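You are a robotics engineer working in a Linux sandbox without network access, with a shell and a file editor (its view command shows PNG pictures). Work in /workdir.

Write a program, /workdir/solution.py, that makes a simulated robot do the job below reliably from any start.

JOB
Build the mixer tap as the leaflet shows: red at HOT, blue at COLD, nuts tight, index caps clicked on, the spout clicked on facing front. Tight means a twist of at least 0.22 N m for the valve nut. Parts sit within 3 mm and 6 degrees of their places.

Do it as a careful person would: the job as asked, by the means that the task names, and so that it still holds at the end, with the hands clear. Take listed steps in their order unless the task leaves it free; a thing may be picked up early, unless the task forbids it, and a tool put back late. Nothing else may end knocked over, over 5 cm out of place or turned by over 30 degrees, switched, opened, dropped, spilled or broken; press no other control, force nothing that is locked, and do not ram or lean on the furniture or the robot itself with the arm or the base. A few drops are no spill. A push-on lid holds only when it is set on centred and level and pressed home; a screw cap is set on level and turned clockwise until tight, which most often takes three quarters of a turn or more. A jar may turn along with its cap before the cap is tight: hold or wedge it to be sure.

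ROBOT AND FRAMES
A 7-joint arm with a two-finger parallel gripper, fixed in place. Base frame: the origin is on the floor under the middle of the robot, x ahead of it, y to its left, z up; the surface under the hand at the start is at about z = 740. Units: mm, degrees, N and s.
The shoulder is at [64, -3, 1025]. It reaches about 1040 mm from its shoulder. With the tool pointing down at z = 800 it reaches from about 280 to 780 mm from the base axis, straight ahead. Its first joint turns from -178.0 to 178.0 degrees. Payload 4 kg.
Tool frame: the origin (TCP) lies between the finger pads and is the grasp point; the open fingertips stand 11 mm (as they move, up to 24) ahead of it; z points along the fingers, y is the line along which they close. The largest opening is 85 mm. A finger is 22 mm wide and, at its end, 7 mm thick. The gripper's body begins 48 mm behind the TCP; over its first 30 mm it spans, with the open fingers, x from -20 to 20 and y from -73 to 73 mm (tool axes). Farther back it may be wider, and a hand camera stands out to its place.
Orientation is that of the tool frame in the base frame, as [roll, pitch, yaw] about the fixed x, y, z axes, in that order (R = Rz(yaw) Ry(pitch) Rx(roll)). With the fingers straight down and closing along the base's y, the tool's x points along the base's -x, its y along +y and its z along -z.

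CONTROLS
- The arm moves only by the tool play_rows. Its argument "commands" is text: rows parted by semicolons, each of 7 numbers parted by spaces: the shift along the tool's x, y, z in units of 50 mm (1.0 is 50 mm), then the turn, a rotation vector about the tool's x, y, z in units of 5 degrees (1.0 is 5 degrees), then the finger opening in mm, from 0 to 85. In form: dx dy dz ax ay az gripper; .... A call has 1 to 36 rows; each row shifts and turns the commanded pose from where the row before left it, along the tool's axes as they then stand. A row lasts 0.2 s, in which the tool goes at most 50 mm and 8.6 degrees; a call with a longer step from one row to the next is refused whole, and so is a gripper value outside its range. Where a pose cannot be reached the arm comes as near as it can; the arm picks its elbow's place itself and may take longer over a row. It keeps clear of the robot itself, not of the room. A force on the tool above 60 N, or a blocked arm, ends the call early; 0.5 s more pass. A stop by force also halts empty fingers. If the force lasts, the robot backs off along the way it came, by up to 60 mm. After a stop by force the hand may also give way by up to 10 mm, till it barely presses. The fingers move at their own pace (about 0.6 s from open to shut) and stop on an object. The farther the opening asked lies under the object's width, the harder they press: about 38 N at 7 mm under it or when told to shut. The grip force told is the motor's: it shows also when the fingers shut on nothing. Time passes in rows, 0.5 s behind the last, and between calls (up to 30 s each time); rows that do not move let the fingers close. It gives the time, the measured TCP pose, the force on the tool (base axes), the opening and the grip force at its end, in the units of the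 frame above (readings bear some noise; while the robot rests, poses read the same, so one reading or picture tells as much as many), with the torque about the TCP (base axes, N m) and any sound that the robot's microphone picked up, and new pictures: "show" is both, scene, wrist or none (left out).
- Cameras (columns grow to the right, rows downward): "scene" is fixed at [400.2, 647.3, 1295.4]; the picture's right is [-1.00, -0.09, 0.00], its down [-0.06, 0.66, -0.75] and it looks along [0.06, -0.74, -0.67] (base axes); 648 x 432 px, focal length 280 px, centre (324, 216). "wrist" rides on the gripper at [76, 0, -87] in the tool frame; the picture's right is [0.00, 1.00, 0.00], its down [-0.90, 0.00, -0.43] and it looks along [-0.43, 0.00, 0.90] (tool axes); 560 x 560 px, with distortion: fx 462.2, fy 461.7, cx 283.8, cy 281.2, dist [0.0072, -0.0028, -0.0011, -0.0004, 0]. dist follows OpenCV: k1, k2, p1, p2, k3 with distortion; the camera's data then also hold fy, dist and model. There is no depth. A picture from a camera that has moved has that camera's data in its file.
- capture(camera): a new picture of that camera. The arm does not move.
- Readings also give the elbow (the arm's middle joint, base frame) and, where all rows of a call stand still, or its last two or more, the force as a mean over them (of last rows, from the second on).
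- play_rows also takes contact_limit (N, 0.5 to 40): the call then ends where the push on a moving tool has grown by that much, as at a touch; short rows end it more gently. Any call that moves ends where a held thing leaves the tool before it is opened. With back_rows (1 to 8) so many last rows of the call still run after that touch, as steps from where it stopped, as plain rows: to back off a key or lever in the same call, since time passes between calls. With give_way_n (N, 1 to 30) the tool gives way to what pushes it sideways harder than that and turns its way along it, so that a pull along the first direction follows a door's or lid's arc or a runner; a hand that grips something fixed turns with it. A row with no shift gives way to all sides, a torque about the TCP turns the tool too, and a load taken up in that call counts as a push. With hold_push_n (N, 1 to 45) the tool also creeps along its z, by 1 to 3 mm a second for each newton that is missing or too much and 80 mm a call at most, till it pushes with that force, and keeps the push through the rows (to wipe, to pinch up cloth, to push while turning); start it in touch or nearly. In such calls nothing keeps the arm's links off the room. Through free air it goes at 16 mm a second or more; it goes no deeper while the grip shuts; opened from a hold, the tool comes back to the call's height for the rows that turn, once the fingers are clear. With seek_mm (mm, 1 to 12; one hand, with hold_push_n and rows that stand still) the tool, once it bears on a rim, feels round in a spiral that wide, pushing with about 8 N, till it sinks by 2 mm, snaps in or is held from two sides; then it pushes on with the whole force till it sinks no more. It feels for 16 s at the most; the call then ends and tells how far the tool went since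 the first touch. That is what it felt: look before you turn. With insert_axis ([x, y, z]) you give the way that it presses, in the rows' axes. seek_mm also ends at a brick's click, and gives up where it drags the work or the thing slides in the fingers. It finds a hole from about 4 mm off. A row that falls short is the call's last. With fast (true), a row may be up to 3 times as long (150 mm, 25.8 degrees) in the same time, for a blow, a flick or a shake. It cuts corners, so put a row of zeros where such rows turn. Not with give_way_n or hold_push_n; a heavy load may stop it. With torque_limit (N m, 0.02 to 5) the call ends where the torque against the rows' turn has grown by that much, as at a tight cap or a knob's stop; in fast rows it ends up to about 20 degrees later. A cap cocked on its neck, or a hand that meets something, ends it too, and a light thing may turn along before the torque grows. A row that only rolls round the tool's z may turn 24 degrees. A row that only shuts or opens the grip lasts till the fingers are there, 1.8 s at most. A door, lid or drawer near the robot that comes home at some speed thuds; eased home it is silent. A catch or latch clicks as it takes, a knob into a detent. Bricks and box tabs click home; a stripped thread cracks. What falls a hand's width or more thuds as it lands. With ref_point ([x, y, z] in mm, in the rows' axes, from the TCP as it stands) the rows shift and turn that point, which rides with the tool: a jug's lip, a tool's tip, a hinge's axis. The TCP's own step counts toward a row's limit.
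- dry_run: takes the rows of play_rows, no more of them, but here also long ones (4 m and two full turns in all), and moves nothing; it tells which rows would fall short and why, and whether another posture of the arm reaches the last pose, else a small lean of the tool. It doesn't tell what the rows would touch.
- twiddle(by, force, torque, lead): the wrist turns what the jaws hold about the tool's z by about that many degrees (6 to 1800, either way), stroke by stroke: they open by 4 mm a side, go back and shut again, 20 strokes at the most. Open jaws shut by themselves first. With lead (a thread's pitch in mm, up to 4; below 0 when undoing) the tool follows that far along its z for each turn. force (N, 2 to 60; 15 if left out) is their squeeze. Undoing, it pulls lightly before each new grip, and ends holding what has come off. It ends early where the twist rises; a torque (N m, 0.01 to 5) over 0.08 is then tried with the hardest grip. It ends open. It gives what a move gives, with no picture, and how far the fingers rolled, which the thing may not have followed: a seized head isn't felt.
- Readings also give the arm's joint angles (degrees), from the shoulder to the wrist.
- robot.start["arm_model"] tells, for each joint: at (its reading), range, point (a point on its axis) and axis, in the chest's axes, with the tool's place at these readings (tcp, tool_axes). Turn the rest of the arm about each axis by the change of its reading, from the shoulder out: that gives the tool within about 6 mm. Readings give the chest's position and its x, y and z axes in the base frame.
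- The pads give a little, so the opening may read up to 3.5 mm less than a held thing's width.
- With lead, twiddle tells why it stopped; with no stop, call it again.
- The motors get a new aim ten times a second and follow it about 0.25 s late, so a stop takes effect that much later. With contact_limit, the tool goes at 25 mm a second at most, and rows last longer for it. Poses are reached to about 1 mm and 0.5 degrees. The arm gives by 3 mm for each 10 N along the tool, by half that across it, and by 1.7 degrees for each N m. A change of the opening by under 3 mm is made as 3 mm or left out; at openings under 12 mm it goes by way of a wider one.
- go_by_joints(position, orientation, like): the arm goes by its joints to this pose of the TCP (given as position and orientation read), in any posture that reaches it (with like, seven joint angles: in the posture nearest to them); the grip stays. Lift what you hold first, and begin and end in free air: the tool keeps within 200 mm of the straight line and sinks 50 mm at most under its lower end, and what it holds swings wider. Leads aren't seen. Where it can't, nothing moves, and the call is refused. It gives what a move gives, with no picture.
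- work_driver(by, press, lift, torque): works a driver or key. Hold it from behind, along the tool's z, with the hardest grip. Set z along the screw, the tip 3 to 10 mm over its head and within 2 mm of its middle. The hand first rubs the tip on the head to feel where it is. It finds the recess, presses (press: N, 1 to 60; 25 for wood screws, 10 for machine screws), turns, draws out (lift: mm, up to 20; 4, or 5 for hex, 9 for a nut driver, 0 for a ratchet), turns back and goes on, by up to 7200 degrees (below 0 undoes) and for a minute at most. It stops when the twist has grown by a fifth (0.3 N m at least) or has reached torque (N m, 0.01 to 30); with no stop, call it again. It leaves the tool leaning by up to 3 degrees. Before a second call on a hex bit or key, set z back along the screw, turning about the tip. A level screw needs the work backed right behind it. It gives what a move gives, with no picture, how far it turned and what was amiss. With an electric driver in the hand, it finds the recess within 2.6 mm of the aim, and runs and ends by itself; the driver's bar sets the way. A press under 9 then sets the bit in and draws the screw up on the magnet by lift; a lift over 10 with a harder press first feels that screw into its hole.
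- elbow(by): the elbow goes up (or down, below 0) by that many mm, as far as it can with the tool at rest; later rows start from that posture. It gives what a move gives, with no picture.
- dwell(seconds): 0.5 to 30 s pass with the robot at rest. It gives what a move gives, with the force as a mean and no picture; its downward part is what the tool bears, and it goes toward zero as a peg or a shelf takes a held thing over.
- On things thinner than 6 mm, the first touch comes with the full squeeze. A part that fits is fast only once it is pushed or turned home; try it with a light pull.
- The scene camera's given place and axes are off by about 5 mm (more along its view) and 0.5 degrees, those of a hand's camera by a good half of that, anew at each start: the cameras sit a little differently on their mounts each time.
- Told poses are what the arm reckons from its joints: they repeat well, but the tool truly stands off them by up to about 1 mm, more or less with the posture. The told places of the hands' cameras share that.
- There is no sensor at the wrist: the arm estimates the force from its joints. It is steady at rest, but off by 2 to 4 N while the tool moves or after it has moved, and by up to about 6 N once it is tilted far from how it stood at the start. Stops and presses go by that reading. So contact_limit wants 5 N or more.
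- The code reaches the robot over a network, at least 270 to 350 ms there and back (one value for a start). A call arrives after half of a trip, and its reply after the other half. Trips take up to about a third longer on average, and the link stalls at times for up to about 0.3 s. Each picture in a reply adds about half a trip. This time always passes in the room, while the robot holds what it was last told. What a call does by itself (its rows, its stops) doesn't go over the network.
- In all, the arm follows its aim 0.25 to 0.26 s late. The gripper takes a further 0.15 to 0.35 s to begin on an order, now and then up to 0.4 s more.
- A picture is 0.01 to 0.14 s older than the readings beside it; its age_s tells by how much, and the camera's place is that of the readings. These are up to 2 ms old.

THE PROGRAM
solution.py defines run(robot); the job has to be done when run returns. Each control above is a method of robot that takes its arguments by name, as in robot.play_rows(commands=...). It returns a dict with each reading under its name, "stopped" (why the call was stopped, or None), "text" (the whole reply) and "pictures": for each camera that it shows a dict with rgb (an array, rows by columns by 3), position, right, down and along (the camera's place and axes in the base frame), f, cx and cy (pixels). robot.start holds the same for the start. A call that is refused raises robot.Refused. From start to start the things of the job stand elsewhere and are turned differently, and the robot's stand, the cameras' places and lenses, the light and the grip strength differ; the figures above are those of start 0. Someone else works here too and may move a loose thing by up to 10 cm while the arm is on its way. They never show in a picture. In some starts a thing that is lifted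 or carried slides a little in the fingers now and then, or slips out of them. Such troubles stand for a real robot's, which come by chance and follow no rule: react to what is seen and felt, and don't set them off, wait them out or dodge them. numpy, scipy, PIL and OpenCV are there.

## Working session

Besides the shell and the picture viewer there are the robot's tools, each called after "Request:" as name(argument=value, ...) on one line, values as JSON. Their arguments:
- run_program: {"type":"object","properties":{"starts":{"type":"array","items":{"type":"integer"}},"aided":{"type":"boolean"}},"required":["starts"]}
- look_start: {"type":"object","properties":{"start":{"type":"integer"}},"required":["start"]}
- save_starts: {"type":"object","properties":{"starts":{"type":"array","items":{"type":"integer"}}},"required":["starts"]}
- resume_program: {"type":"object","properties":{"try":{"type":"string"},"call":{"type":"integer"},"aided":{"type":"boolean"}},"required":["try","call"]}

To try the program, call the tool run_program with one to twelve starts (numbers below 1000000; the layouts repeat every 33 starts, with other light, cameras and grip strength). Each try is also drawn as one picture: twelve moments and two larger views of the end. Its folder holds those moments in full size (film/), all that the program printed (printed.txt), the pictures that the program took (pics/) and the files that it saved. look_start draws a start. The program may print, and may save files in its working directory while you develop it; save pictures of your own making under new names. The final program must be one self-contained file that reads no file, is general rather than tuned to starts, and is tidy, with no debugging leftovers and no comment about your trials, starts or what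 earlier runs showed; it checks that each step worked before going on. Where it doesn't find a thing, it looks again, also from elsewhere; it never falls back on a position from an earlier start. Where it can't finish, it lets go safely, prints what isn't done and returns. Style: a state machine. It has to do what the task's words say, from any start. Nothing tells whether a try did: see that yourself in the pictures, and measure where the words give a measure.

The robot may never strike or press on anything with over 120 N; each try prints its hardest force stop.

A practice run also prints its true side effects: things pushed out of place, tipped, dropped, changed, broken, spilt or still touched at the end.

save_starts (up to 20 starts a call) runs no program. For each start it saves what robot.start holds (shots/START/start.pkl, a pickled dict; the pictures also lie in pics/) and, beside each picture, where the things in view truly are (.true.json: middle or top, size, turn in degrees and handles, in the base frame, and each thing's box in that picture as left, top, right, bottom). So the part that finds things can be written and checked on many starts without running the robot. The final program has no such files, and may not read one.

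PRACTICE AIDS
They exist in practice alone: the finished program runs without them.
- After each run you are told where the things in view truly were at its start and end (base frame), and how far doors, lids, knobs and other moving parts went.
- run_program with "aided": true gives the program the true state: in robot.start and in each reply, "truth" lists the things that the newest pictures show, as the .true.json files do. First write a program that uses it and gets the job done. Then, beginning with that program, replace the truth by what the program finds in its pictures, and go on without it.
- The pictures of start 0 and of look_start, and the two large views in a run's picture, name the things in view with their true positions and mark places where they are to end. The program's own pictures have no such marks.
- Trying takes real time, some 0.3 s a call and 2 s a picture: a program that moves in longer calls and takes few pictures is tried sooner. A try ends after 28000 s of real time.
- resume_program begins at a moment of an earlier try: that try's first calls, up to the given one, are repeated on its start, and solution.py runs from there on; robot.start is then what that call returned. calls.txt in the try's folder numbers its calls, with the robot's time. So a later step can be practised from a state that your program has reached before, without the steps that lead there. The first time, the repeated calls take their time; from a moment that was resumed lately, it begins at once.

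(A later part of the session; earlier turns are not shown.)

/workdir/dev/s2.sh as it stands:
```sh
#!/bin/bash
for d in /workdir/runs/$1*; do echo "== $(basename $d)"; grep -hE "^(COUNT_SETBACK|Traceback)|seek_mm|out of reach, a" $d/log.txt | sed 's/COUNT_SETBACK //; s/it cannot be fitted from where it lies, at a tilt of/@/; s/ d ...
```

Request:
run_program(starts=[143,130,131,132,133,138], aided=true)

```text
start 143: the program ran to its end; ended at 3231 s after 1233 calls; force stops 0; side effects: none; picture: runs/033_start143/film.png
truly, at the start (base frame, mm): red valve middle [683.0, 216.0, 771.0], turned -24.0 degrees; valve shroud middle [718.0, 394.0, 753.0], turned -2.0 degrees; cross handle middle [397.0, 43.0, 750.0], turned 159.0 degrees; blue valve middle [447.0, 116.0, 771.0], turned -157.0 degrees; valve shroud middle [789.0, 14.0, 753.0], turned -122.0 degrees; cross handle middle [494.0, -104.0, 750.0], turned 116.0 degrees; bearing ring middle [601.0, 434.0, 744.0], turned 79.0 degrees; spout collar middle [677.0, -271.0, 747.0], turned -59.0 degrees; valve nut middle [646.0, 281.0, 748.0], turned -104.0 degrees; red index cap middle [524.0, 337.0, 747.0], turned -85.0 degrees; valve nut middle [608.0, -153.0, 748.0], turned 159.0 degrees; blue index cap middle [563.0, -240.0, 747.0], turned 115.0 degrees; swan neck spout middle [725.0, 4.0, 838.0], turned -180.0 degrees
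truly, at the end (base frame, mm): valve shroud middle [599.0, 161.0, 813.0], turned 3.0 degrees; cross handle middle [601.0, -20.0, 836.0], turned -1.0 degrees; valve shroud middle [600.0, -19.0, 813.0], turned -177.0 degrees; cross handle middle [600.0, 160.0, 836.0], turned 180.0 degrees; spout collar middle [601.0, 70.0, 815.0], turned 18.0 degrees; red index cap middle [600.0, 160.0, 855.0], turned -104.0 degrees; blue index cap middle [600.0, -19.0, 855.0], turned -77.0 degrees; swan neck spout middle [541.0, 69.0, 908.0], turned -89.0 degrees
calls 1218 sim 3230.9 real 1726 0 calls 1218 sim 3230.9 real 1726

start 130: the program ran to its end; ended at 1912 s after 797 calls; force stops 0; side effects: none; picture: runs/033_start130/film.png
truly, at the start (base frame, mm): red valve middle [436.0, -3.0, 771.0], turned -169.0 degrees; valve shroud middle [362.0, 97.0, 753.0], turned 71.0 degrees; cross handle middle [696.0, 351.0, 750.0], turned 24.0 degrees; blue valve middle [789.0, -184.0, 771.0], turned -92.0 degrees; valve shroud middle [647.0, -431.0, 753.0], turned -136.0 degrees; cross handle middle [780.0, -282.0, 750.0], turned 93.0 degrees; bearing ring middle [474.0, 142.0, 744.0], turned -43.0 degrees; spout collar middle [556.0, -436.0, 747.0], turned 92.0 degrees; valve nut middle [733.0, 188.0, 748.0], turned -85.0 degrees; red index cap middle [457.0, 211.0, 747.0], turned -95.0 degrees; valve nut middle [481.0, -211.0, 748.0], turned 177.0 degrees; blue index cap middle [629.0, -307.0, 747.0], turned -70.0 degrees; swan neck spout middle [725.0, -96.0, 838.0], turned 180.0 degrees
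truly, at the end (base frame, mm): blue valve middle [600.0, -120.0, 825.0], turned 9.0 degrees; valve shroud middle [600.0, -119.0, 813.0], turned -133.0 degrees; cross handle middle [600.0, -120.0, 836.0], turned -93.0 degrees; bearing ring middle [474.0, 142.0, 744.0], turned -43.0 degrees; spout collar middle [556.0, -436.0, 747.0], turned 92.0 degrees; blue index cap middle [865.0, -174.0, 749.0], turned 163.0 degrees; swan neck spout middle [725.0, -96.0, 838.0], turned 180.0 degrees
Not done: blue index cap (cold) 4 calls 789 sim 1912.1 real 1151

start 131: the program ran to its end; ended at 3252 s after 1483 calls; force stops 0; side effects: tap nut hot on the floor; picture: runs/033_start131/film.png
truly, at the start (base frame, mm): red valve middle [107.0, -684.0, 771.0], turned 86.0 degrees; valve shroud middle [214.0, -671.0, 753.0], turned 9.0 degrees; cross handle middle [224.0, -357.0, 750.0], turned 165.0 degrees; blue valve middle [168.0, -443.0, 771.0], turned 52.0 degrees; valve shroud middle [-75.0, -448.0, 753.0], turned -93.0 degrees; cross handle middle [-262.0, -401.0, 750.0], turned 81.0 degrees; bearing ring middle [306.0, -656.0, 744.0], turned 138.0 degrees; spout collar middle [10.0, -459.0, 747.0], turned -180.0 degrees; valve nut middle [297.0, -589.0, 748.0], turned -158.0 degrees; red index cap middle [367.0, -530.0, 747.0], turned 13.0 degrees; valve nut middle [-167.0, -647.0, 748.0], turned -79.0 degrees; blue index cap middle [-190.0, -447.0, 747.0], turned 120.0 degrees; swan neck spout middle [4.0, -675.0, 838.0], turned 90.0 degrees
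truly, at the end (base frame, mm): red valve middle [160.0, -550.0, 825.0], turned -2.0 degrees; valve shroud middle [214.0, -671.0, 753.0], turned 9.0 degrees; cross handle middle [224.0, -357.0, 750.0], turned 165.0 degrees; blue valve middle [-20.0, -550.0, 825.0], turned 85.0 degrees; valve shroud middle [-75.0, -448.0, 753.0], turned -93.0 degrees; cross handle middle [-262.0, -401.0, 750.0], turned 81.0 degrees; bearing ring middle [306.0, -656.0, 744.0], turned 138.0 degrees; spout collar middle [10.0, -459.0, 747.0], turned -180.0 degrees; red index cap middle [367.0, -530.0, 747.0], turned 13.0 degrees; valve nut middle [160.0, -550.0, 811.0], turned -70.0 degrees; blue index cap middle [-190.0, -447.0, 747.0], turned 120.0 degrees; swan neck spout middle [4.0, -675.0, 838.0], turned 90.0 degrees
Not done: valve nut (cold) 10 calls 1455 sim 3252.1 real 2076

start 132: the program ran to its end; ended at 4213 s after 1694 calls; force stops 0; side effects: none; picture: runs/033_start132/film.png
truly, at the start (base frame, mm): red valve middle [458.0, 119.0, 771.0], turned -128.0 degrees; valve shroud middle [424.0, 226.0, 753.0], turned 11.0 degrees; cross handle middle [429.0, 372.0, 750.0], turned 91.0 degrees; blue valve middle [471.0, -58.0, 771.0], turned -66.0 degrees; valve shroud middle [702.0, -152.0, 753.0], turned 119.0 degrees; cross handle middle [531.0, -302.0, 750.0], turned -68.0 degrees; bearing ring middle [502.0, 372.0, 744.0], turned 25.0 degrees; spout collar middle [677.0, -292.0, 747.0], turned 158.0 degrees; valve nut middle [706.0, 217.0, 748.0], turned -81.0 degrees; red index cap middle [593.0, 324.0, 747.0], turned 133.0 degrees; valve nut middle [625.0, -183.0, 748.0], turned -113.0 degrees; blue index cap middle [534.0,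 -125.0, 747.0], turned -47.0 degrees; swan neck spout middle [725.0, 4.0, 838.0], turned 180.0 degrees
truly, at the end (base frame, mm): valve shroud middle [600.0, 160.0, 813.0], turned 9.0 degrees; cross handle middle [601.0, 160.0, 836.0], turned 92.0 degrees; valve shroud middle [599.0, -21.0, 813.0], turned 135.0 degrees; cross handle middle [600.0, -20.0, 836.0], turned -93.0 degrees; spout collar middle [601.0, 70.0, 815.0], turned -123.0 degrees; red index cap middle [600.0, 160.0, 855.0], turned 109.0 degrees; blue index cap middle [601.0, -20.0, 856.0], turned -70.0 degrees; swan neck spout middle [455.0, -128.0, 752.0], turned 80.0 degrees
Not done: spout (middle) 1 calls 1692 sim 4213.2 real 2754

start 133: the program ran to its end; ended at 2040 s after 811 calls; force stops 0; side effects: none; picture: runs/033_start133/film.png
truly, at the start (base frame, mm): red valve middle [698.0, 138.0, 771.0], turned 172.0 degrees; valve shroud middle [591.0, 397.0, 753.0], turned 133.0 degrees; cross handle middle [458.0, 226.0, 750.0], turned -1.0 degrees; blue valve middle [388.0, -235.0, 771.0], turned 62.0 degrees; valve shroud middle [405.0, 38.0, 753.0], turned -45.0 degrees; cross handle middle [793.0, -145.0, 750.0], turned -162.0 degrees; bearing ring middle [679.0, 302.0, 744.0], turned -103.0 degrees; spout collar middle [571.0, -317.0, 747.0], turned -82.0 degrees; valve nut middle [534.0, 229.0, 748.0], turned -67.0 degrees; red index cap middle [394.0, 218.0, 747.0], turned -73.0 degrees; valve nut middle [549.0, -178.0, 748.0], turned -113.0 degrees; blue index cap middle [473.0, -167.0, 747.0], turned 98.0 degrees; swan neck spout middle [675.0, -46.0, 838.0], turned -180.0 degrees
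truly, at the end (base frame, mm): valve shroud middle [550.0, 110.0, 813.0], turned 122.0 degrees; cross handle middle [550.0, 110.0, 836.0], turned 180.0 degrees; valve shroud middle [550.0, -71.0, 813.0], turned -79.0 degrees; cross handle middle [550.0, -70.0, 836.0], turned 180.0 degrees; spout collar middle [550.0, 19.0, 815.0], turned -98.0 degrees; red index cap middle [550.0, 110.0, 855.0], turned -94.0 degrees; blue index cap middle [550.0, -70.0, 855.0], turned -169.0 degrees; swan neck spout middle [491.0, 21.0, 908.0], turned -91.0 degrees
calls 807 sim 2039.6 real 1253 0 calls 807 sim 2039.6 real 1253

start 138: the program ran to its end; ended at 2781 s after 1121 calls; force stops 0; side effects: none; picture: runs/033_start138/film.png
truly, at the start (base frame, mm): red valve middle [279.0, -645.0, 771.0], turned -46.0 degrees; valve shroud middle [223.0, -446.0, 753.0], turned 120.0 degrees; cross handle middle [48.0, -428.0, 750.0], turned 14.0 degrees; blue valve middle [24.0, -339.0, 771.0], turned 94.0 degrees; valve shroud middle [-25.0, -779.0, 753.0], turned 53.0 degrees; cross handle middle [-146.0, -723.0, 750.0], turned -157.0 degrees; bearing ring middle [474.0, -688.0, 744.0], turned 171.0 degrees; spout collar middle [-255.0, -513.0, 747.0], turned -58.0 degrees; valve nut middle [331.0, -493.0, 748.0], turned 5.0 degrees; red index cap middle [393.0, -438.0, 747.0], turned 117.0 degrees; valve nut middle [-88.0, -460.0, 748.0], turned -163.0 degrees; blue index cap middle [-155.0, -525.0, 747.0], turned 160.0 degrees; swan neck spout middle [54.0, -675.0, 838.0], turned 90.0 degrees
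truly, at the end (base frame, mm): valve shroud middle [210.0, -550.0, 813.0], turned 129.0 degrees; cross handle middle [30.0, -551.0, 836.0], turned 180.0 degrees; valve shroud middle [30.0, -551.0, 813.0], turned 56.0 degrees; cross handle middle [210.0, -551.0, 836.0], turned -90.0 degrees; spout collar middle [120.0, -551.0, 815.0], turned 30.0 degrees; red index cap middle [210.0, -550.0, 855.0], turned 38.0 degrees; blue index cap middle [30.0, -550.0, 855.0], turned 179.0 degrees; swan neck spout middle [119.0, -491.0, 908.0], turned -179.0 degrees
calls 1117 sim 2780.9 real 1574 0 calls 1117 sim 2780.9 real 1574
```

```bash
cd /workdir; dev/s2.sh 033
```

```text
== 033_start130
 blue valve cold DROP | blue valve cold @ 89 | blue valve cold @ 90 | nut cold the fingers closed to 0 mm, not on it | shroud hot DROP | shroud hot @ 173 | shroud hot @ 93 | blue cap cold DROP | SHORT | blue cap cold the arm was stopped on its way | SHORT | blue cap cold the hand was stopped on its way | SHORT | blue cap cold the hand was stopped on its way | SHORT | blue cap cold the hand was stopped on its way | SHORT | blue cap cold the hand was stopped on its way | SHORT | blue cap cold the hand was stopped on its way | SHORT | blue cap cold the hand was stopped on its way | SHORT | blue cap cold the hand was stopped on its way | SHORT | blue cap cold the hand was stopped on its way | SHORT | blue cap cold the hand was stopped on its way | SHORT | blue cap cold the hand was stopped on its way | SHORT | blue cap cold the hand was stopped on its way | SHORT | blue cap cold the hand was stopped on its way | SHORT | blue cap cold the hand was stopped on its way | SHORT | blue cap cold the hand was stopped on its way | SHORT | blue cap cold the hand was stopped on its way | SHORT | blue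 cap cold the hand was stopped on its way | SHORT | blue cap cold the hand was stopped on its way | SHORT | blue cap cold the hand was stopped on its way | SHORT | blue cap cold the hand was stopped on its way | SHORT | blue cap cold the hand was stopped on its way | SHORT | blue cap cold the hand was stopped on its way | SHORT | blue cap cold the hand was stopped on its way | SHORT |
== 033_start131
 blue valve cold DROP | blue valve cold @ 94 | blue valve cold SLIP | blue valve cold @ 91 | blue valve cold the fingers closed to 0 mm, not on it | blue valve cold @ 90 | nut hot DROP |21 nut cold it is nowhere to be seen |
== 033_start132
 blue valve cold DROP | blue valve cold @ 91 | SEEK 5 | nut hot the fingers closed to 0 mm, not on it | nut cold DROP |2 nut cold SLIP | handle cold DROP | red cap hot DROP | blue cap cold DROP | blue cap cold @ 88 | spout DROP | spout @ 92 | spout the fingers cannot get at it | spout @ 92 | spout the fingers cannot get at it | spout @ 92 | spout the fingers cannot get at it | spout @ 92 | spout the fingers cannot get at it | spout @ 92 | spout the fingers cannot get at it | spout @ 96 | spout @ 92 | spout the fingers cannot get at it | spout @ 92 | spout the fingers cannot get at it | spout @ 92 | spout the fingers cannot get at it | spout @ 92 | spout the fingers cannot get at it | spout @ 92 |
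== 033_start133
 nut cold DROP | nut cold @ 175 | nut cold @ 89 | handle hot DROP | spout DROP |2 spout @ 92 |
== 033_start138
 red valve hot DROP | red valve hot @ 93 | blue valve cold SLIP | handle hot DROP | handle hot @ 180 | handle hot SLIP | handle hot the fingers closed to 0 mm, not on it | red cap hot DROP | red cap hot @ 91 | spout collar DROP | spout DROP | spout @ 92 |
== 033_start143
 red valve hot DROP | red valve hot @ 89 | nut hot DROP | nut hot @ 18 | nut cold DROP | nut cold @ 176 | nut cold @ 91 | nut cold the fingers closed to 0 mm, not on it | handle cold DROP | handle cold @ 180 | blue cap cold DROP | blue cap cold @ 174 | blue cap cold @ 85 | spout DROP |2 spout @ 92 |
```

```bash
cd /workdir && grep -m3 -B9 -A5 "out of reach, a" runs/033_start130/log.txt | grep -v capture | cut -c1-330 | head -36; echo; grep -A8 "^INJECT valve nut" runs/033_start131/log.txt | cut -c1-150;  grep "TRUE valve nut" runs/033_start131/log.txt | head -5; echo;  n=$(grep -n "^INJECT spout \[" runs/033_start132/log.txt | cut -d: -f1); tail -n +$n runs/033_start132/log.txt | grep -E "TRUE|fallen|^DRAG|^SET_DOWN" | cut -c1-150 | head -20
```

```text
   #718 go_b t1826  aim [541.7, -20.1, 1036.8] at [541.8, -19.8, 1037.5] [180.0, -49.5, -2.5] F [1.1, -2.8, -0.2] T [0.36, 0.07, 0.33] g 85.1 q3 -1 
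   #720 go_b t1828  aim [554.5, -203.7, 1036.8] at [554.5, -204.4, 1036.5] [-179.9, -49.2, -22.5] F [1.0, -2.2, -0.2] T [0.27, 0.0, 0.25] g 85.1 q3 -2 
REFUSED go_by_joints it found no way there; nothing moved
   #722 play t1833  aim [554.5, -203.7, 1036.8] at [411.9, -200.8, 1053.1] [179.7, -43.5, -29.5] F [2.2, -1.1, -0.8] T [0.21, 0.07, 0.15] g 85.1 q3 -6 
REFUSED go_by_joints it found no way there; nothing moved
   #724 play t1835  aim [411.6, -200.7, 1052.5] at [414.7, -188.5, 1052.9] [179.7, -43.4, -27.7] F [0.9, -1.9, -1.6] T [0.17, -0.15, 0.18] g 85.1 q3 -6 out of reach, approached as far as the arm can: row 2 (row 2: the arm would meet the robot's body; short by 13.0 mm and 2.0 degrees)
SETBACK blue index cap cold the arm was stopped on its way
COUNT_SETBACK blue index cap cold the arm was stopped on its way
WITHDRAW blue index cap cold
   #725 play t1836  aim [414.7, -188.5, 1052.9] at [414.8, -188.4, 1052.8] [179.7, -43.4, -27.7] F [0.9, -1.9, -1.6] T [0.18, -0.16, 0.17] g 85.1 q3 -5 
SEARCH blue index cap cold
   #726 play t1838  aim [414.7, -188.5, 1052.9] at [414.8, -188.5, 1052.8] [179.7, -43.4, -27.7] F [0.8, -1.9, -1.7] T [0.18, -0.15, 0.18] g 85.1 q3 -5 
   #727 play t1839 {'contact_limit': 14.0} aim [414.7, -188.5, 1052.9] at [414.8, -188.5, 1052.8] [179.7, -43.4, -27.7] F [0.9, -1.9, -1.6] T [0.18, -0.13, 0.18] g 85.1 q3 -5 out of reach, approached as far as the arm can: row 1 (row 1: the arm would meet the robot's body; short by 9.0 mm and 0.0 degrees)
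SETBACK blue index cap cold the hand was stopped on its way
COUNT_SETBACK blue index cap cold the hand was stopped on its way
WITHDRAW blue index cap cold
   #728 play t1840  aim [414.8, -188.5, 1052.8] at [414.8, -188.4, 1052.8] [179.7, -43.4, -27.7] F [0.9, -2.0, -1.6] T [0.2, -0.13, 0.18] g 85.1 q3 -5 
SEARCH blue index cap cold
   #729 play t1841  aim [414.8, -188.5, 1052.8] at [414.8, -188.5, 1052.8] [179.7, -43.4, -27.7] F [1.0, -1.9, -1.6] T [0.17, -0.12, 0.18] g 85.1 q3 -5 
   #730 play t1842 {'contact_limit': 14.0} aim [414.8, -188.5, 1052.8] at [414.8, -188.4, 1052.8] [179.7, -43.4, -27.7] F [0.9, -1.9, -1.5] T [0.16, -0.13, 0.19] g 85.1 q3 -5 out of reach, approached as far as the arm can: row 1 (row 1: the arm would meet the robot's body; short by 9.0 mm and 0.0 degrees)
SETBACK blue index cap cold the hand was stopped on its way
COUNT_SETBACK blue index cap cold the hand was stopped on its way
WITHDRAW blue index cap cold
   #731 play t1844  aim [414.8, -188.4, 1052.8] at [414.8, -188.5, 1052.8] [179.7, -43.4, -27.7] F [0.9, -2.0, -1.5] T [0.2, -0.13, 0.19] g 85.1 q3 -5 
SEARCH blue index cap cold

INJECT valve nut [240.9, -589.5, 811.7]
SETBACK valve nut hot it was let go
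      TRUE valve nut [843.0, 178.0, 21.0] yaw 109.0 tilt 90 [-7.0, 48.0]
   #373 capture 124
      TRUE valve nut [769.0, 389.0, 21.0] yaw 109.0 tilt 90 [-5.0, 47.0]
   #374 capture 125
COUNT_SETBACK valve nut hot it was let go
WITHDRAW valve nut hot
   #375 play t915  aim [243.1, -572.8, 830.3] at [243.7, -572.8, 830.3] [154.7, -34.6, -60.0] F [-1.5, 3.1, 1.4] T [-0.1, -0.19, 0.42] g 54.4 q3 34 
      TRUE valve nut [297.0, -589.0, 793.0] yaw -158.0 tilt 0 [785.0, 801.0]
      TRUE valve nut [843.0, 178.0, 21.0] yaw 109.0 tilt 90 [-7.0, 48.0]
      TRUE valve nut [769.0, 389.0, 21.0] yaw 109.0 tilt 90 [-5.0, 47.0]
      TRUE valve nut [1.0, 2428.0, 20.0] yaw -69.0 tilt 90 [-7.0, 48.0]
      TRUE valve nut [-168.0, -646.0, 793.0] yaw -79.0 tilt 0 [785.0, 801.0]

      TRUE valve shroud [599.0, -21.0, 813.0] yaw 135.0 tilt 0 [800.0, 826.0]
      TRUE swan neck spout [716.0, 45.0, 758.0] yaw 65.0 tilt 94 [731.0, 785.0]
      TRUE leaflet [907.0, 187.0, 873.0] yaw -87.0 tilt 0 [740.0, 1005.0]
   fallen [730.2, -15.4, 751.5] axis [0.98, 0.19, -0.03] S 0.11
DRAG spout middle
   fallen [732.6, -15.6, 751.4] axis [0.97, 0.22, -0.03] S 0.11
DRAG spout middle
   fallen [730.2, -15.3, 751.4] axis [0.98, 0.19, -0.03] S 0.12
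DRAG spout middle
   fallen [730.3, -15.5, 751.4] axis [0.98, 0.19, -0.03] S 0.11
DRAG spout middle
   fallen [730.0, -15.5, 751.3] axis [0.98, 0.19, -0.03] S 0.12
DRAG spout middle
   fallen [732.6, -12.4, 757.6] axis [0.97, 0.2, -0.1] S 0.10
DRAG spout middle
      TRUE swan neck spout [714.0, 46.0, 758.0] yaw 64.0 tilt 94 [731.0, 786.0]
   fallen [729.6, -14.0, 752.8] axis [0.98, 0.2, -0.03] S 0.12
DRAG spout middle
   fallen [730.8, -14.8, 751.4] axis [0.97, 0.23, -0.03] S 0.10
DRAG spout middle
```

```bash
cd /workdir && ls && wc -l src/*.py && cat dev/build.sh && cat src/30_arm.py
```

```text
__pycache__
dev
pics
runs
shots
solution.py
src
start0
view
   82 src/10_head.py
  130 src/20_parts.py
  221 src/30_arm.py
  197 src/40_eye.py
  134 src/45_find.py
  239 src/46_outline.py
   91 src/48_world.py
  349 src/50_plan.py
  570 src/60_job.py
 2013 total
#!/bin/bash
cd /workdir
case "$1" in final) cat src/[1-6]*.py > solution.py;; inject) cat src/[1-6]*.py dev/hooks.py dev/inject.py > solution.py;; *) cat src/[1-6]*.py dev/hooks.py > solution.py;; esac
python -m py_compile solution.py; wc -l solution.py
# ---------------------------------------------------------------- the arm and the hand

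CAMERA_AT = np.array([76.0, 0.0, -87.0])
CAMERA_LEAN = 25.4
PAD_WIDTH = 22.0
JOINT_MARGINS = np.array([8, 8, 8, 12, 8, 6, 22])


def fingertip(gap):
    """How far the fingertips stand ahead of the TCP; they swing on an arc as they open."""
    return 24.4 - 57 + np.sqrt(57 ** 2 - (max(gap - 10, 0) / 2) ** 2)


def hand_spheres(gap):
    """The fingers, gripper, camera and wrist as spheres (x, y, z, radius) in the tool frame."""
    half, tip = gap / 2, fingertip(gap)
    joints = np.array([[half + 3.5, tip - 3.5, 3.5], [half + 6.5, tip - 11, 6.5], [half + 7, tip - 34, 7],
                       [half + 18, tip - 48, 11], [max(54, half + 19), -71, 12], [25, -90, 14]])
    links = np.vstack([np.linspace(a, b, 3, endpoint=False) for a, b in zip(joints, joints[1:])])
    spheres = [(edge * (12 - r if z > tip - 20 else 7.5), side * y, z, r)
               for y, z, r in links for side in (-1, 1) for edge in (-1, 1)]
    spheres += [(0, y, -68, 21) for y in (-20, 0, 20)]
    spheres += [(0, 0, z, 39.5) for z in range(-118, -240, -18)] + [(0, 0, z, 48) for z in (-265, -290, -315)]
    spheres += [(80, 0, -97, 19), (52, 0, -110, 11), (-40, 0, -93, 17), (-40, 0, -107, 17)]
    spheres += [(56, y, -147, 17) for y in (-31, -10, 10, 31)]
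    return np.array(spheres, float)


class Kinematics:
    """The arm as a shoulder, an elbow and a wrist: enough to judge reach and to choose postures."""

    def __init__(self, start):
        model = start["arm_model"]
        axes, origin = np.array(start["chest axes"]), np.array(start["chest position"])
        points = np.array(model["point"] + [model["tcp"]]) @ axes + origin
        self.shoulder = at_height(points[0], points[1][2])
        self.upper, self.fore, self.hand = (np.linalg.norm(points[b] - points[a])
                                            for a, b in ((1, 3), (3, 5), (5, 7)))
        self.range = np.array(model["range"])

    def azimuth(self, point):
        return bearing(np.asarray(point)[:2] - self.shoulder[:2])

    def joints(self, pose, near=None):
        """Joint angles with the elbow up, or None where the pose is not comfortably reached.

        The wrist has two ways to any pose; with `near`, it keeps to the way of those angles if it can.
        """
        wrist = pose[0] - self.hand * pose[1][:, 2] - self.shoulder
        span = np.linalg.norm(wrist)
        bend = (span ** 2 - self.upper ** 2 - self.fore ** 2) / (2 * self.upper * self.fore)
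        if abs(bend) >= 1:
            return None
        q4 = np.arccos(bend)
        q2 = np.arccos(wrist[2] / span) - np.arctan2(self.fore * np.sin(q4), self.upper + self.fore * bend)
        q1, q2, q4 = bearing(wrist), np.degrees(q2), np.degrees(q4)
        m = (about_z(q1) @ about_y(q2 + q4)).T @ pose[1] @ about_z(180)
        q5 = -wrap(bearing(m[:, 2]), 180)
        m = about_z(q5) @ m
        q6 = np.degrees(np.arctan2(m[0, 2], m[2, 2]))
        q7 = -bearing((about_y(-q6) @ m)[:, 0])
        q = np.array([q1, q2, 0.0, q4, q5, q6, q7])
        if np.any(q < self.range[:, 0] + JOINT_MARGINS) or np.any(q > self.range[:, 1] - JOINT_MARGINS):
            return None
        flipped = np.array([*q[:4], wrap(q5 + 180), -q6, wrap(q7 + 180)])
        if near is not None and abs(flipped[4] - near[4]) < 90 and np.all(np.abs(flipped) < self.range[:, 1] - 3):
            return flipped
        return q

    def pose(self, q):
        upper = about_z(q[0]) @ about_y(q[1])
        fore = upper @ about_z(-q[2]) @ about_y(q[3])
        tool = fore @ about_z(-q[4]) @ about_y(q[5]) @ about_z(180 - q[6])
        return self.shoulder + self.upper * upper[:, 2] + self.fore * fore[:, 2] + self.hand * tool[:, 2], tool

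    def swing(self, start, q0, end, q1):
        """The poses passed when the joints go evenly from one posture to another."""
        off0, off1 = start[0] - self.pose(q0)[0], end[0] - self.pose(q1)[0]
        n = int(max(np.abs(q1 - q0).max() / 6, np.linalg.norm(end[0] - start[0]) / 12, 2))
        poses = []
        for t in np.linspace(0, 1, n + 1):
            position, rotation = self.pose(q0 + t * (q1 - q0))
            poses.append((position + (1 - t) * off0 + t * off1, rotation))
        return poses

    def eased(self, pose):
        """The pose, leaning outwards, inwards or down as far as the reach demands; None if that does not help."""
        outwards = about_z(self.azimuth(pose[0])) @ [0, -1 if apart(pose[0], self.shoulder) > 450 else 1, 0]
        down = np.cross(UP, pose[1][:, 2])
        for lean, axis in itertools.product(range(0, 41, 2), (outwards, down)):
            candidate = pose[0], turn(lean * axis) @ pose[1]
            if self.joints(candidate) is not None:
                return candidate
        return None


def clearance(poses, spheres, blocks):
    """Least gap, up to 40 mm, between spheres that ride on the tool and upright blocks."""
    centres = np.concatenate([spheres[:, :3] @ r.T + p for p, r in poses])
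    radii = np.tile(spheres[:, 3], len(poses))
    low = centres[:, 2] - radii < blocks[:, 4].max() + 40
    centres, radii = centres[low], radii[low]
    if not len(centres):
        return 40.0
    margin = blocks[:, 2:3] + np.hypot(blocks[:, 5:6], blocks[:, 6:7]) + 90
    near = np.all((blocks[:, :2] > centres[:, :2].min(0) - margin)
                  & (blocks[:, :2] < centres[:, :2].max(0) + margin), axis=1)
    x, y, radius, foot, top, half_x, half_y, yaw = blocks[near].T
    offset = (centres[:, 0:1] - x + 1j * (centres[:, 1:2] - y)) * np.exp(-1j * np.radians(yaw))
    level = np.hypot(np.maximum(np.abs(offset.real) - half_x, 0), np.maximum(np.abs(offset.imag) - half_y, 0))
    upright = np.maximum(centres[:, 2:3] - top, foot - centres[:, 2:3])
    gaps = np.hypot(np.maximum(level - radius, 0), np.maximum(upright, 0)) - radii[:, None]
    return float(gaps.min(initial=40.0))


class Dropped(Exception):
    """The held part has left the fingers."""


class Trouble(Exception):
    """A step did not go as planned; the message says how."""


class Hand:
    """Moves the robot. Rows are relative, so it keeps track of the commanded pose."""

    def __init__(self, robot):
        self.robot = robot
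        self.reading = robot.start
        self.aim = self.pose
        self.opening = 85.0
        self.snapped = False

    @property
    def pose(self):
        rotation = Rotation.from_euler("xyz", self.reading["orientation"], degrees=True)
        return np.array(self.reading["position"], float), rotation.as_matrix()

    @property
    def joints(self):
        return np.array(self.reading["joint angles"], float)

    @property
    def gap(self):
        return self.reading["finger_gap"]

    @property
    def force(self):
        return np.array(self.reading.get("mean force", self.reading["ft_force"]), float)

    def take(self, reply):
        """Notes a reply and returns why the call stopped, if it did."""
        self.reading = reply
        self.snapped |= any(word in reply["text"].partition("heard")[2] for word in ("snap", "click"))
        stopped = reply["stopped"] or ("out of reach" if "out of reach" in reply["text"] else None)
        if stopped:
            self.aim = self.pose
            if "left the tool" in stopped:
                raise Dropped("it slipped out of the fingers")
        return stopped

    def play(self, poses, **options):
        """Goes through the poses, one a row. Returns why it stopped early, or None."""
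        for first in range(0, len(poses), 36):
            path, rows = [self.aim] + poses[first:first + 36], []
            for (p, r), (position, rotation) in zip(path, path[1:]):
                row = [*(r.T @ (position - p) / 50), *(turn_vector(r.T @ rotation) / 5), self.opening]
                rows.append(" ".join(f"{value:.5f}" for value in row))
            reply = self.robot.play_rows(commands=";".join(rows), **options)
            self.aim = path[-1]
            stopped = self.take(reply)
            if stopped and "on the row's line" in stopped:
                self.aim = min((pose for a, b in zip(path, path[1:]) for pose in line(a, b, 0.2)),
                               key=lambda pose: np.linalg.norm(pose[0] - self.pose[0]))
            if stopped:
                return stopped
        return None

    def move(self, pose, step=20.0, rest=1, **options):
        return self.play(line(self.aim, pose, step) + [pose] * rest, **options)

    def shift(self, offset, step=20.0, rest=1, **options):
        return self.move((self.aim[0] + offset, self.aim[1]), step, rest, **options)

    def grip(self, opening):
        self.opening = float(np.clip(opening, 0, 85))
        self.play([self.aim] * 2)

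    def trim(self):
        """After a move through free air: makes up for any drift of the commanded pose."""
        if apart3(self.aim, self.pose) > 1.6:
            goal, self.aim = self.aim, self.pose
            self.move(goal, 6)

    def unload(self):
        """Takes the push off what the hand rests on."""
        self.shift((self.pose[0] - self.aim[0]) * UP, 4)

    def seek(self, width):
        """Feels round on a rim till the held part sinks."""
        down = -self.aim[1].T @ UP
        self.play([self.aim] * 2, hold_push_n=10, seek_mm=width, insert_axis=down.tolist())
        self.aim = self.pose

    def swing(self, poses, joints):
        """Goes by the joints along these poses; in halves where they bow out too far for one call."""
        points = np.array([position for position, _ in poses])
        chord = np.linspace(points[0], points[-1], len(points))
        if len(poses) > 4 and (np.linalg.norm(points - chord, axis=1).max() > 140
                               or points[:, 2].min() < chord[:, 2].min() - 35):
            half = len(poses) // 2
            middle = self.joints + (joints - self.joints) * half / (len(poses) - 1)
            return self.swing(poses[:half + 1], middle) or self.swing(poses[half:], joints)
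        angles = Rotation.from_matrix(poses[-1][1]).as_euler("xyz", degrees=True)
        try:
            reply = self.robot.go_by_joints(position=points[-1].tolist(), orientation=angles.tolist(),
                                            like=joints.tolist())
        except self.robot.Refused:
            return self.play([pose for a, b in zip(poses, poses[1:]) for pose in line(a, b, 30)] + poses[-1:])
        self.aim = poses[-1]
        return self.take(reply)
```

```bash
cd /workdir && cat src/50_plan.py
```

```text
# ---------------------------------------------------------------- choosing poses and paths

LOOK_BACK = 75.0        # the hand looks at a part from this far behind the grasp
LEANS = (0, 2, 5, -5, 8, -10, 12, -15, 16, 20, 25, 30, 35, 40, 45, 50)
HANDLE_LEAN = 16        # at more than this the pads ride up on a handle's arms
LEAST_ROOM = 3.0
HANDY = 500.0           # distance from the shoulder at which the hand can lean every way
LOW_LEANS = (-41, 63)   # the hand's range of lean with the fingertips on the bench
SITES = [(x, y, 0) for x in range(-170, 191, 40) for y in range(-340, 341, 40)]
SLIDES = (-20, 20, -45, 45)
DRAGS = [about_z(angle) @ [length, 0, 0] for length in (30, 55, 80) for angle in range(0, 360, 15)]
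# Where a fallen part may come between the pads, best first: how far up from their tips and how far off their middle.
BITES = [(9, 0), (6, 0), (3, 0), (6, 7), (6, -7), (3, 7), (3, -7), (1, 0), (-1, 0)]
IN_PLACE = np.zeros(3), np.eye(3)


@dataclass
class Hold:
    """How a part sits in the hand: its foot in the tool frame, and how the hand leans and heads while it is upright.

    The spout may also be held by its arch, where the tube has bent by some angle.
    """
    kind: Kind
    lean: float
    foot: np.ndarray
    spin: float = 0.0
    bend: float = 0.0

    @classmethod
    def planned(cls, kind, lean):
        """The lowest corner of the fingertips stays at the kind's height, whatever the lean."""
        up = attitude(0, lean).T @ UP
        if kind is SPOUT:
            return cls(kind, lean, -kind.tips * up)
        back = 0 if kind is HANDLE else np.clip(lean / 3, -6, 6)
        on_axis = np.array([-back, 0, fingertip(kind.width)])
        return cls(kind, lean, on_axis - (kind.tips + (PAD_WIDTH / 2 - abs(back)) * abs(up[0])) * up)

    def pose(self, foot, heading):
        """The hand's pose that has the part standing upright on this foot."""
        rotation = attitude(heading, self.lean)
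        return foot - rotation @ self.foot, rotation

    def tilts(self):
        """The tilts at which the hand can set the part on the bench, the least first.

        One that cannot stand on its edge is let go a little past that, to tip onto its foot.
        """
        edge = 78 if self.kind is HANDLE else 90
        tilts = (edge, -edge) if self.kind is SPOUT else (0, edge, -edge, 180)
        return [tilt for tilt in tilts if LOW_LEANS[0] <= wrap(self.lean - tilt) <= LOW_LEANS[1]]

    def spheres(self):
        """The part as spheres in the tool frame, also where it would hang if it slid."""
        blocks = part_blocks(self.kind) + [column(0, 0, self.kind.shape[0][0], 0, -self.kind.slack)]
        beads = np.array([(x, y, z, radius) for x, y, radius, foot, top, *_ in blocks
                          for z in np.linspace(foot + min(radius, 12), max(top - radius, foot + 12), 4)], float)
        to_tool = about_x(-self.bend) @ attitude(self.spin, self.lean)
        return np.column_stack([self.foot + beads[:, :3] @ to_tool, beads[:, 3]])


@dataclass
class Access:
    """A way to a part: the hold, the hand's heading, and how far before or behind the part it comes down."""
    cost: float
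    hold: Hold
    heading: float
    slide: np.ndarray


def backed(pose, distance):
    return pose[0] - distance * pose[1][:, 2], pose[1]


def lifted(pose, distance):
    return pose[0] + distance * UP, pose[1]


def balls(points, radius):
    return np.column_stack([points, np.full(len(points), radius)])


def crowding(room):
    """The cost of passing something this closely."""
    return 300 / np.clip(room, 0.5, 25)


def open_for(kind):
    return max(kind.width + 14, 30)


class Planner:
    """Chooses poses that the arm reaches and paths that keep clear of what stands on the bench."""

    def __init__(self, arm, world):
        self.arm, self.world = arm, world
        self.floor = BENCH      # ways across that are higher than this are tried first
        self.misses = []        # poses in which a grip has failed

    def reaches(self, *poses):
        return all(self.arm.joints(pose) is not None for pose in poses)

    def doubt(self, pose):
        """The cost of a grip that is like those which failed."""
        return 300 * sum(apart3(pose, miss) < 20 and angle_between(pose, miss) < 20 for miss in self.misses)

    @staticmethod
    def sees(pose, point, blocks):
        """Whether no block hides a point from the hand's camera."""
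        camera = pose[0] + pose[1] @ CAMERA_AT
        sight = np.linspace(camera, point + 30 * unit(camera - point), 16)
        return clearance([IN_PLACE], balls(sight, 9), blocks) > 0

    def view(self, target, distance, slant=0.0, heading=None):
        """A free pose whose camera looks at the target, as nearly `slant` degrees from straight down as it can."""
        heading = self.arm.azimuth(target) if heading is None else heading
        spheres, blocks = hand_spheres(85), self.world.blocks()
        for angle in sorted(range(-6, 45, 3), key=lambda angle: abs(angle - slant - 0.5)):
            rotation = attitude(heading, CAMERA_LEAN + angle)
            pose = target - distance * attitude(heading, angle)[:, 2] - rotation @ CAMERA_AT, rotation
            if self.reaches(pose) and clearance([pose], spheres, blocks) > 20:
                return pose
        return None

    def headings(self, hold, thing):
        """The headings from which a part can be gripped: a handle between its arms, the spout across its arch."""
        if thing.kind is SPOUT:
            return [thing.yaw + hold.spin]
        if thing.kind is HANDLE:
            return thing.yaw + np.arange(45, 360, 90)
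        return self.arm.azimuth(thing.place) + np.arange(-130, 131, 6.5)

    def gate(self, pose, slide):
        """Where the hand comes down before it slides to a pose."""
        return self.arm.eased((pose[0] + slide + 6 * UP, pose[1])) if slide.any() else pose

    def ends(self, access, place):
        """The poses on a way in: where the hand looks from, its gate, and where it grips."""
        pose = access.hold.pose(place, access.heading)
        gate = self.gate(pose, access.slide) or pose
        return self.arm.eased(backed(gate, LOOK_BACK)), gate, pose

    def access(self, hold, thing, slides=(0,), rise=0.0):
        """The best way for the open hand to a part and up again, or None. It can rise so far without leaning."""
        spheres, blocks = hand_spheres(open_for(hold.kind)), self.world.around(thing)
        arch = thing.blocks(part_blocks(SPOUT)[3:]) if thing.kind is SPOUT else None
        best = None
        for heading in self.headings(hold, thing):
            pose = hold.pose(thing.place, heading)
            most = clearance([pose], spheres, blocks) if self.reaches(pose, lifted(pose, rise)) else -np.inf
            aside = abs(wrap(heading - self.arm.azimuth(thing.place)))
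            for length in slides if most >= LEAST_ROOM else ():
                slide = about_z(heading) @ [length, 0, 0]
                cost = 0.6 * abs(hold.lean) + 0.03 * aside + 0.3 * abs(length) + self.doubt(pose)
                if best and best.cost < cost + crowding(most):
                    continue
                gate = self.gate(pose, slide)
                look, high = (gate and self.arm.eased(move(gate, LOOK_BACK)) for move in (backed, lifted))
                if not (look and high):
                    continue
                room = clearance(line(gate, pose, 10) + line(gate, look, 12) + line(gate, high, 12), spheres, blocks)
                if arch is not None:
                    room = min(room, clearance(line(look, pose, 10), spheres, arch))
                cost += crowding(room) + 30 * (not self.sees(look, thing.place + hold.kind.height * UP, blocks))
                if room >= LEAST_ROOM and (not best or cost < best.cost):
                    best = Access(cost, hold, heading, slide)
        return best

    def hover(self, kind, station):
        """Where a part's foot is before it is lowered onto its place."""
        return self.world.station(station, self.world.top(station) + max(16, kind.slack + 8))

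    def placing(self, hold, station):
        """The best way to set a held part on its place, or None."""
        seated = self.world.seated(hold.kind, station)
        return self.access(hold, seated, rise=self.hover(hold.kind, station)[2] - seated.place[2])

    def grasp(self, part, station=None):
        """The best grasp on a part, from which it can also be fitted at the station if one is given; or None.

        Where something overhangs the part, the hand comes down before or behind it and slides in.
        """
        best = None
        for slides in ((0,), SLIDES):
            for lean in (lean for lean in LEANS if part.kind is not HANDLE or lean <= HANDLE_LEAN):
                if best and best.cost < 0.6 * abs(lean) + 17 + 20 * (slides is SLIDES):
                    break
                taking = self.access(Hold.planned(part.kind, lean), part, slides)
                if (taking and (not best or taking.cost < best.cost)
                        and (not station or self.placing(taking.hold, station))):
                    best = taking
        return best

    @staticmethod
    def grips(part):
        """The grips on a fallen part in which the hand points well down: lean, spin, bend, place and rotation."""
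        spout = part.kind is SPOUT
        level = bearing(part.axes[2]) if part.tilt % 180 > 5 else 0
        spins = {SPOUT: (0, 180), HANDLE: (0, 90, 180, 270)}.get(part.kind, level + np.arange(0, 360, 15))
        for bend, spin, lean in itertools.product(range(0, 181 if spout else 1, 30), spins, range(-180, 180, 3)):
            rotation = part.axes @ about_x(-bend) @ attitude(spin, lean)
            if (rotation[2, 2] < -np.cos(np.radians(LOW_LEANS[1])) and abs(rotation[2, 1]) < 0.45 + 0.2 * spout
                    and (not spout or 50 <= abs(lean) <= 130)):
                yield lean, spin * spout, bend, part.foot + part.axes @ on_arch(bend) if bend else part.waist, rotation

    def strokes(self, hold, part):
        """How often a part has yet to be picked up, after this hold, before it is the right way up.

        The spout is fitted straight away if it lay flat, so that its pose in the hand is well known.
        """
        if part.kind is SPOUT and not hold.bend and abs(part.axes[2, 0]) > 0.999 and self.placing(hold, "middle"):
            return 0
        return min((round(abs(tilt) / 90) for tilt in hold.tilts()), default=9)

    def pick(self, part):
        """The grip on a fallen part that does most to right it: the strokes left, the hold and the pose; or None."""
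        kind, best = part.kind, None
        blocks = np.vstack([self.world.blocks(), column(0, 0, 1500, BENCH)])
        shut, opened = hand_spheres(kind.girth), hand_spheres(kind.girth + 14)
        for lean, spin, bend, place, rotation in self.grips(part):
            flank = np.outer(np.linspace(-1, 1, 9), attitude(spin, lean)[2]) * kind.shape[0][1] / 2
            for depth, aside in BITES:
                pose = place + rotation @ [aside, 0, depth - fingertip(kind.girth)], rotation
                back = self.reaches(pose) and self.arm.eased(backed(pose, LOOK_BACK))
                if not back:
                    break
                on_pads = np.mean((np.abs(flank[:, 0] - aside) < PAD_WIDTH / 2 - 1) & (flank[:, 2] < depth - 1))
                if on_pads < 0.3 or clearance([pose], shut, blocks) < 1.8:
                    continue
                room = clearance(line(back, pose, 15) + [lifted(pose, 20)], opened, blocks[:-1])
                if room < 1.5:
                    continue
                hold = Hold(kind, lean, rotation.T @ (part.foot - pose[0]), spin, bend)
                cost = crowding(room) - 6 * depth + 3 * abs(aside) + 60 * abs(rotation[2, 1]) + 20 * rotation[2, 2]
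                cost += sum(0.25 * abs(wrap(lean - tilt) - 10) for tilt in hold.tilts()[:1]) + self.doubt(pose)
                if not best or cost < best[0]:
                    strokes = self.strokes(hold, part)
                    cost += strokes * (40 if kind is SPOUT else 1000)
                    if strokes < 9 and (not best or cost < best[0]):
                        best = cost, strokes, hold, pose
                break
        return best and best[1:]

    def nips(self, part):
        """The poses in which the fingers hold a part end to end, if it lies on its side."""
        length, spheres = part.kind.height, hand_spheres(part.kind.height)
        middle = part.foot + length / 2 * part.axes[:, 2]
        rotations = [attitude(bearing(part.axes[:, 2]) + side, lean)
                     for lean in (0, 15, -15, 30, -30, 45) for side in (90, -90)]
        poses = [(middle + r @ [aside, 0, depth - fingertip(length)], r)
                 for depth, aside in BITES[:7] for r in rotations]
        return [pose for pose in poses if abs(part.tilt - 90) < 20 and part.kind not in (HANDLE, SPOUT)
                and clearance([pose], spheres, np.array([column(0, 0, 1500, BENCH)])) > 1.8]

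    def presses(self, part):
        """The poses in which the shut fingertips rest on a part's top."""
        top = at_height(part.waist, max(spot[2] for spot in part.spots if apart(spot, part.waist) < 26))
        slants = [turn(about_z(side) @ [slant, 0, 0]) for slant in (0, 10, 20, 30, 40, 50)
                  for side in range(0, 360 if slant else 1, 30)]
        return [(top - r @ [*np.clip(-30 * r[2, :2], [-9, -5], [9, 5]), fingertip(0)], r) for slant in slants
                for r in (slant @ attitude(self.arm.azimuth(top) + aside) for aside in range(-150, 151, 30))]

    def drag(self, part):
        """How the fingers can draw a part into the open: their opening, their pose on it and the shift; or None."""
        blocks, spots = self.world.blocks(), balls(part.spots, 0)
        least = min(clearance([IN_PLACE], spots, blocks), 3) - 1

        def openness(shift):
            place = part.waist + shift
            funnel = np.array([(*(place + height * UP), 22 + 0.3 * height) for height in range(10, 250, 25)])
            beyond = abs(apart(place, self.arm.shoulder) - HANDY) - 200
            return clearance([IN_PLACE], funnel, blocks) - max(beyond, 0) - 0.1 * np.linalg.norm(shift)

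        shifts = [shift for shift in sorted(DRAGS, key=openness, reverse=True)
                  if clearance(line(IN_PLACE, (shift, np.eye(3)), 5), spots, blocks) >= least]
        for opening, poses, sink in ((part.kind.height + 12, self.nips(part), 0), (0, self.presses(part), 6)):
            spheres = hand_spheres(opening)
            poses = [pose for pose in poses if self.reaches(pose, backed(pose, 50))
                     and clearance(line(backed(pose, 50), lifted(pose, -sink), 10), spheres, blocks) > 1.5]
            for shift, pose in itertools.product(shifts, poses[:40]):
                end = pose[0] + shift, pose[1]
                path = line(pose, end, 8) + line(end, backed(end, 50), 10)
                if self.reaches(end, path[-1]) and clearance(path, spheres, blocks) > 1.5:
                    return opening, pose, shift
        return None

    def site(self, hold, near, station):
        """A free place to set a held part down, from which it can be taken further: its rest and the hand's pose."""
        kind, blocks = hold.kind, self.world.blocks()
        spheres = np.vstack([hand_spheres(kind.girth + 14), hold.spheres()])
        spots = sorted(self.world.tap.point(SITES),
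                       key=lambda spot: apart(spot, near) + 1.5 * abs(apart(spot, self.arm.shoulder) - HANDY))
        for tilt, spot, aside in itertools.product(hold.tilts(), spots, (0, 45, -45, 90, -90)):
            heading = self.arm.azimuth(spot) + aside
            axes = about_z(heading) @ about_y(tilt) @ about_z(-hold.spin) @ about_x(hold.bend)
            rest = Fallen(kind, np.zeros(3), axes)
            rest.foot = spot - at_height(rest.waist, rest.spots[:, 2].min())
            rotation = attitude(heading, hold.lean - tilt)
            pose = rest.foot - rotation @ hold.foot, rotation
            poses = [pose, lifted(pose, 50), backed(pose, 50)]
            if not self.reaches(*poses) or clearance(poses, spheres, blocks) < 25:
                continue
            if tilt == 0 and self.grasp(Thing(spot, heading, kind), station):
                return rest, pose
            again = tilt and self.pick(rest)
            if again and (again[0] < round(abs(tilt) / 90) or kind is HANDLE and tilt != 180):
                return rest, pose
        raise Trouble("there is no free place to set it down")

    def route(self, start, joints, goal, spheres, straight=False):
        """The lowest clear way: straight up to one pose, across to another, straight down.

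        The way across is that of the joints or, if asked for and the joints can follow, a straight one.
        Returns its poses and, unless it is straight, the joint angles at its end.
        """
        arm, blocks = self.arm, self.world.blocks()
        lofty = np.vstack([blocks, column(0, 0, 1500, BENCH + RED_VALVE.height)])
        least = min(3, clearance([start, goal], spheres, blocks) - 1)
        heights = sorted(BENCH + np.r_[0, 100:421:15], key=lambda height: max(self.floor - height, 0))
        for least, height in itertools.product((least, least - 15), heights):
            up, down = (pose if pose[0][2] > height - 1 else arm.eased(lifted(pose, height - pose[0][2]))
                        for pose in (start, goal))
            if up is None or down is None:
                continue
            across, ending = [up] + line(up, down, 6, 2.5), None
            if not (straight and self.reaches(*across)
                    and np.abs(np.diff([arm.joints(pose) for pose in across], axis=0)).max() < 12):
                ending = arm.joints(down, arm.joints(goal))
                across = arm.swing(up, joints if up is start else arm.joints(up, joints), down, ending)
            if (clearance(across, spheres, lofty) >= 14
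                    and clearance(line(start, up, 12) + line(down, goal, 12), spheres, blocks) >= least):
                return across, ending
        raise Trouble("there is no clear way for the hand")

    def nut_stroke(self, foot):
        """The heading at which a clockwise stroke on a nut begins, and the stroke's length."""
        hold, spheres = Hold.planned(NUT, 0), hand_spheres(NUT.width + 12)
        blocks = self.world.around(Thing(foot, 0, NUT))
        offsets = np.arange(135, -136, -15)
        poses = [hold.pose(foot, self.arm.azimuth(foot) + offset) for offset in offsets]
        free = [self.reaches(pose, lifted(pose, 60)) and clearance([pose], spheres, blocks) > 6 for pose in poses]
        runs = [(n, -abs(offsets[i] + offsets[i + n]), i) for n in range(3, 13) for i in range(len(offsets) - n)
                if all(free[i:i + n + 1])]
        if not runs:
            raise Trouble("there is no room to turn the nut")
        n, _, first = max(runs)
        return self.arm.azimuth(foot) + offsets[first], 15 * n
```

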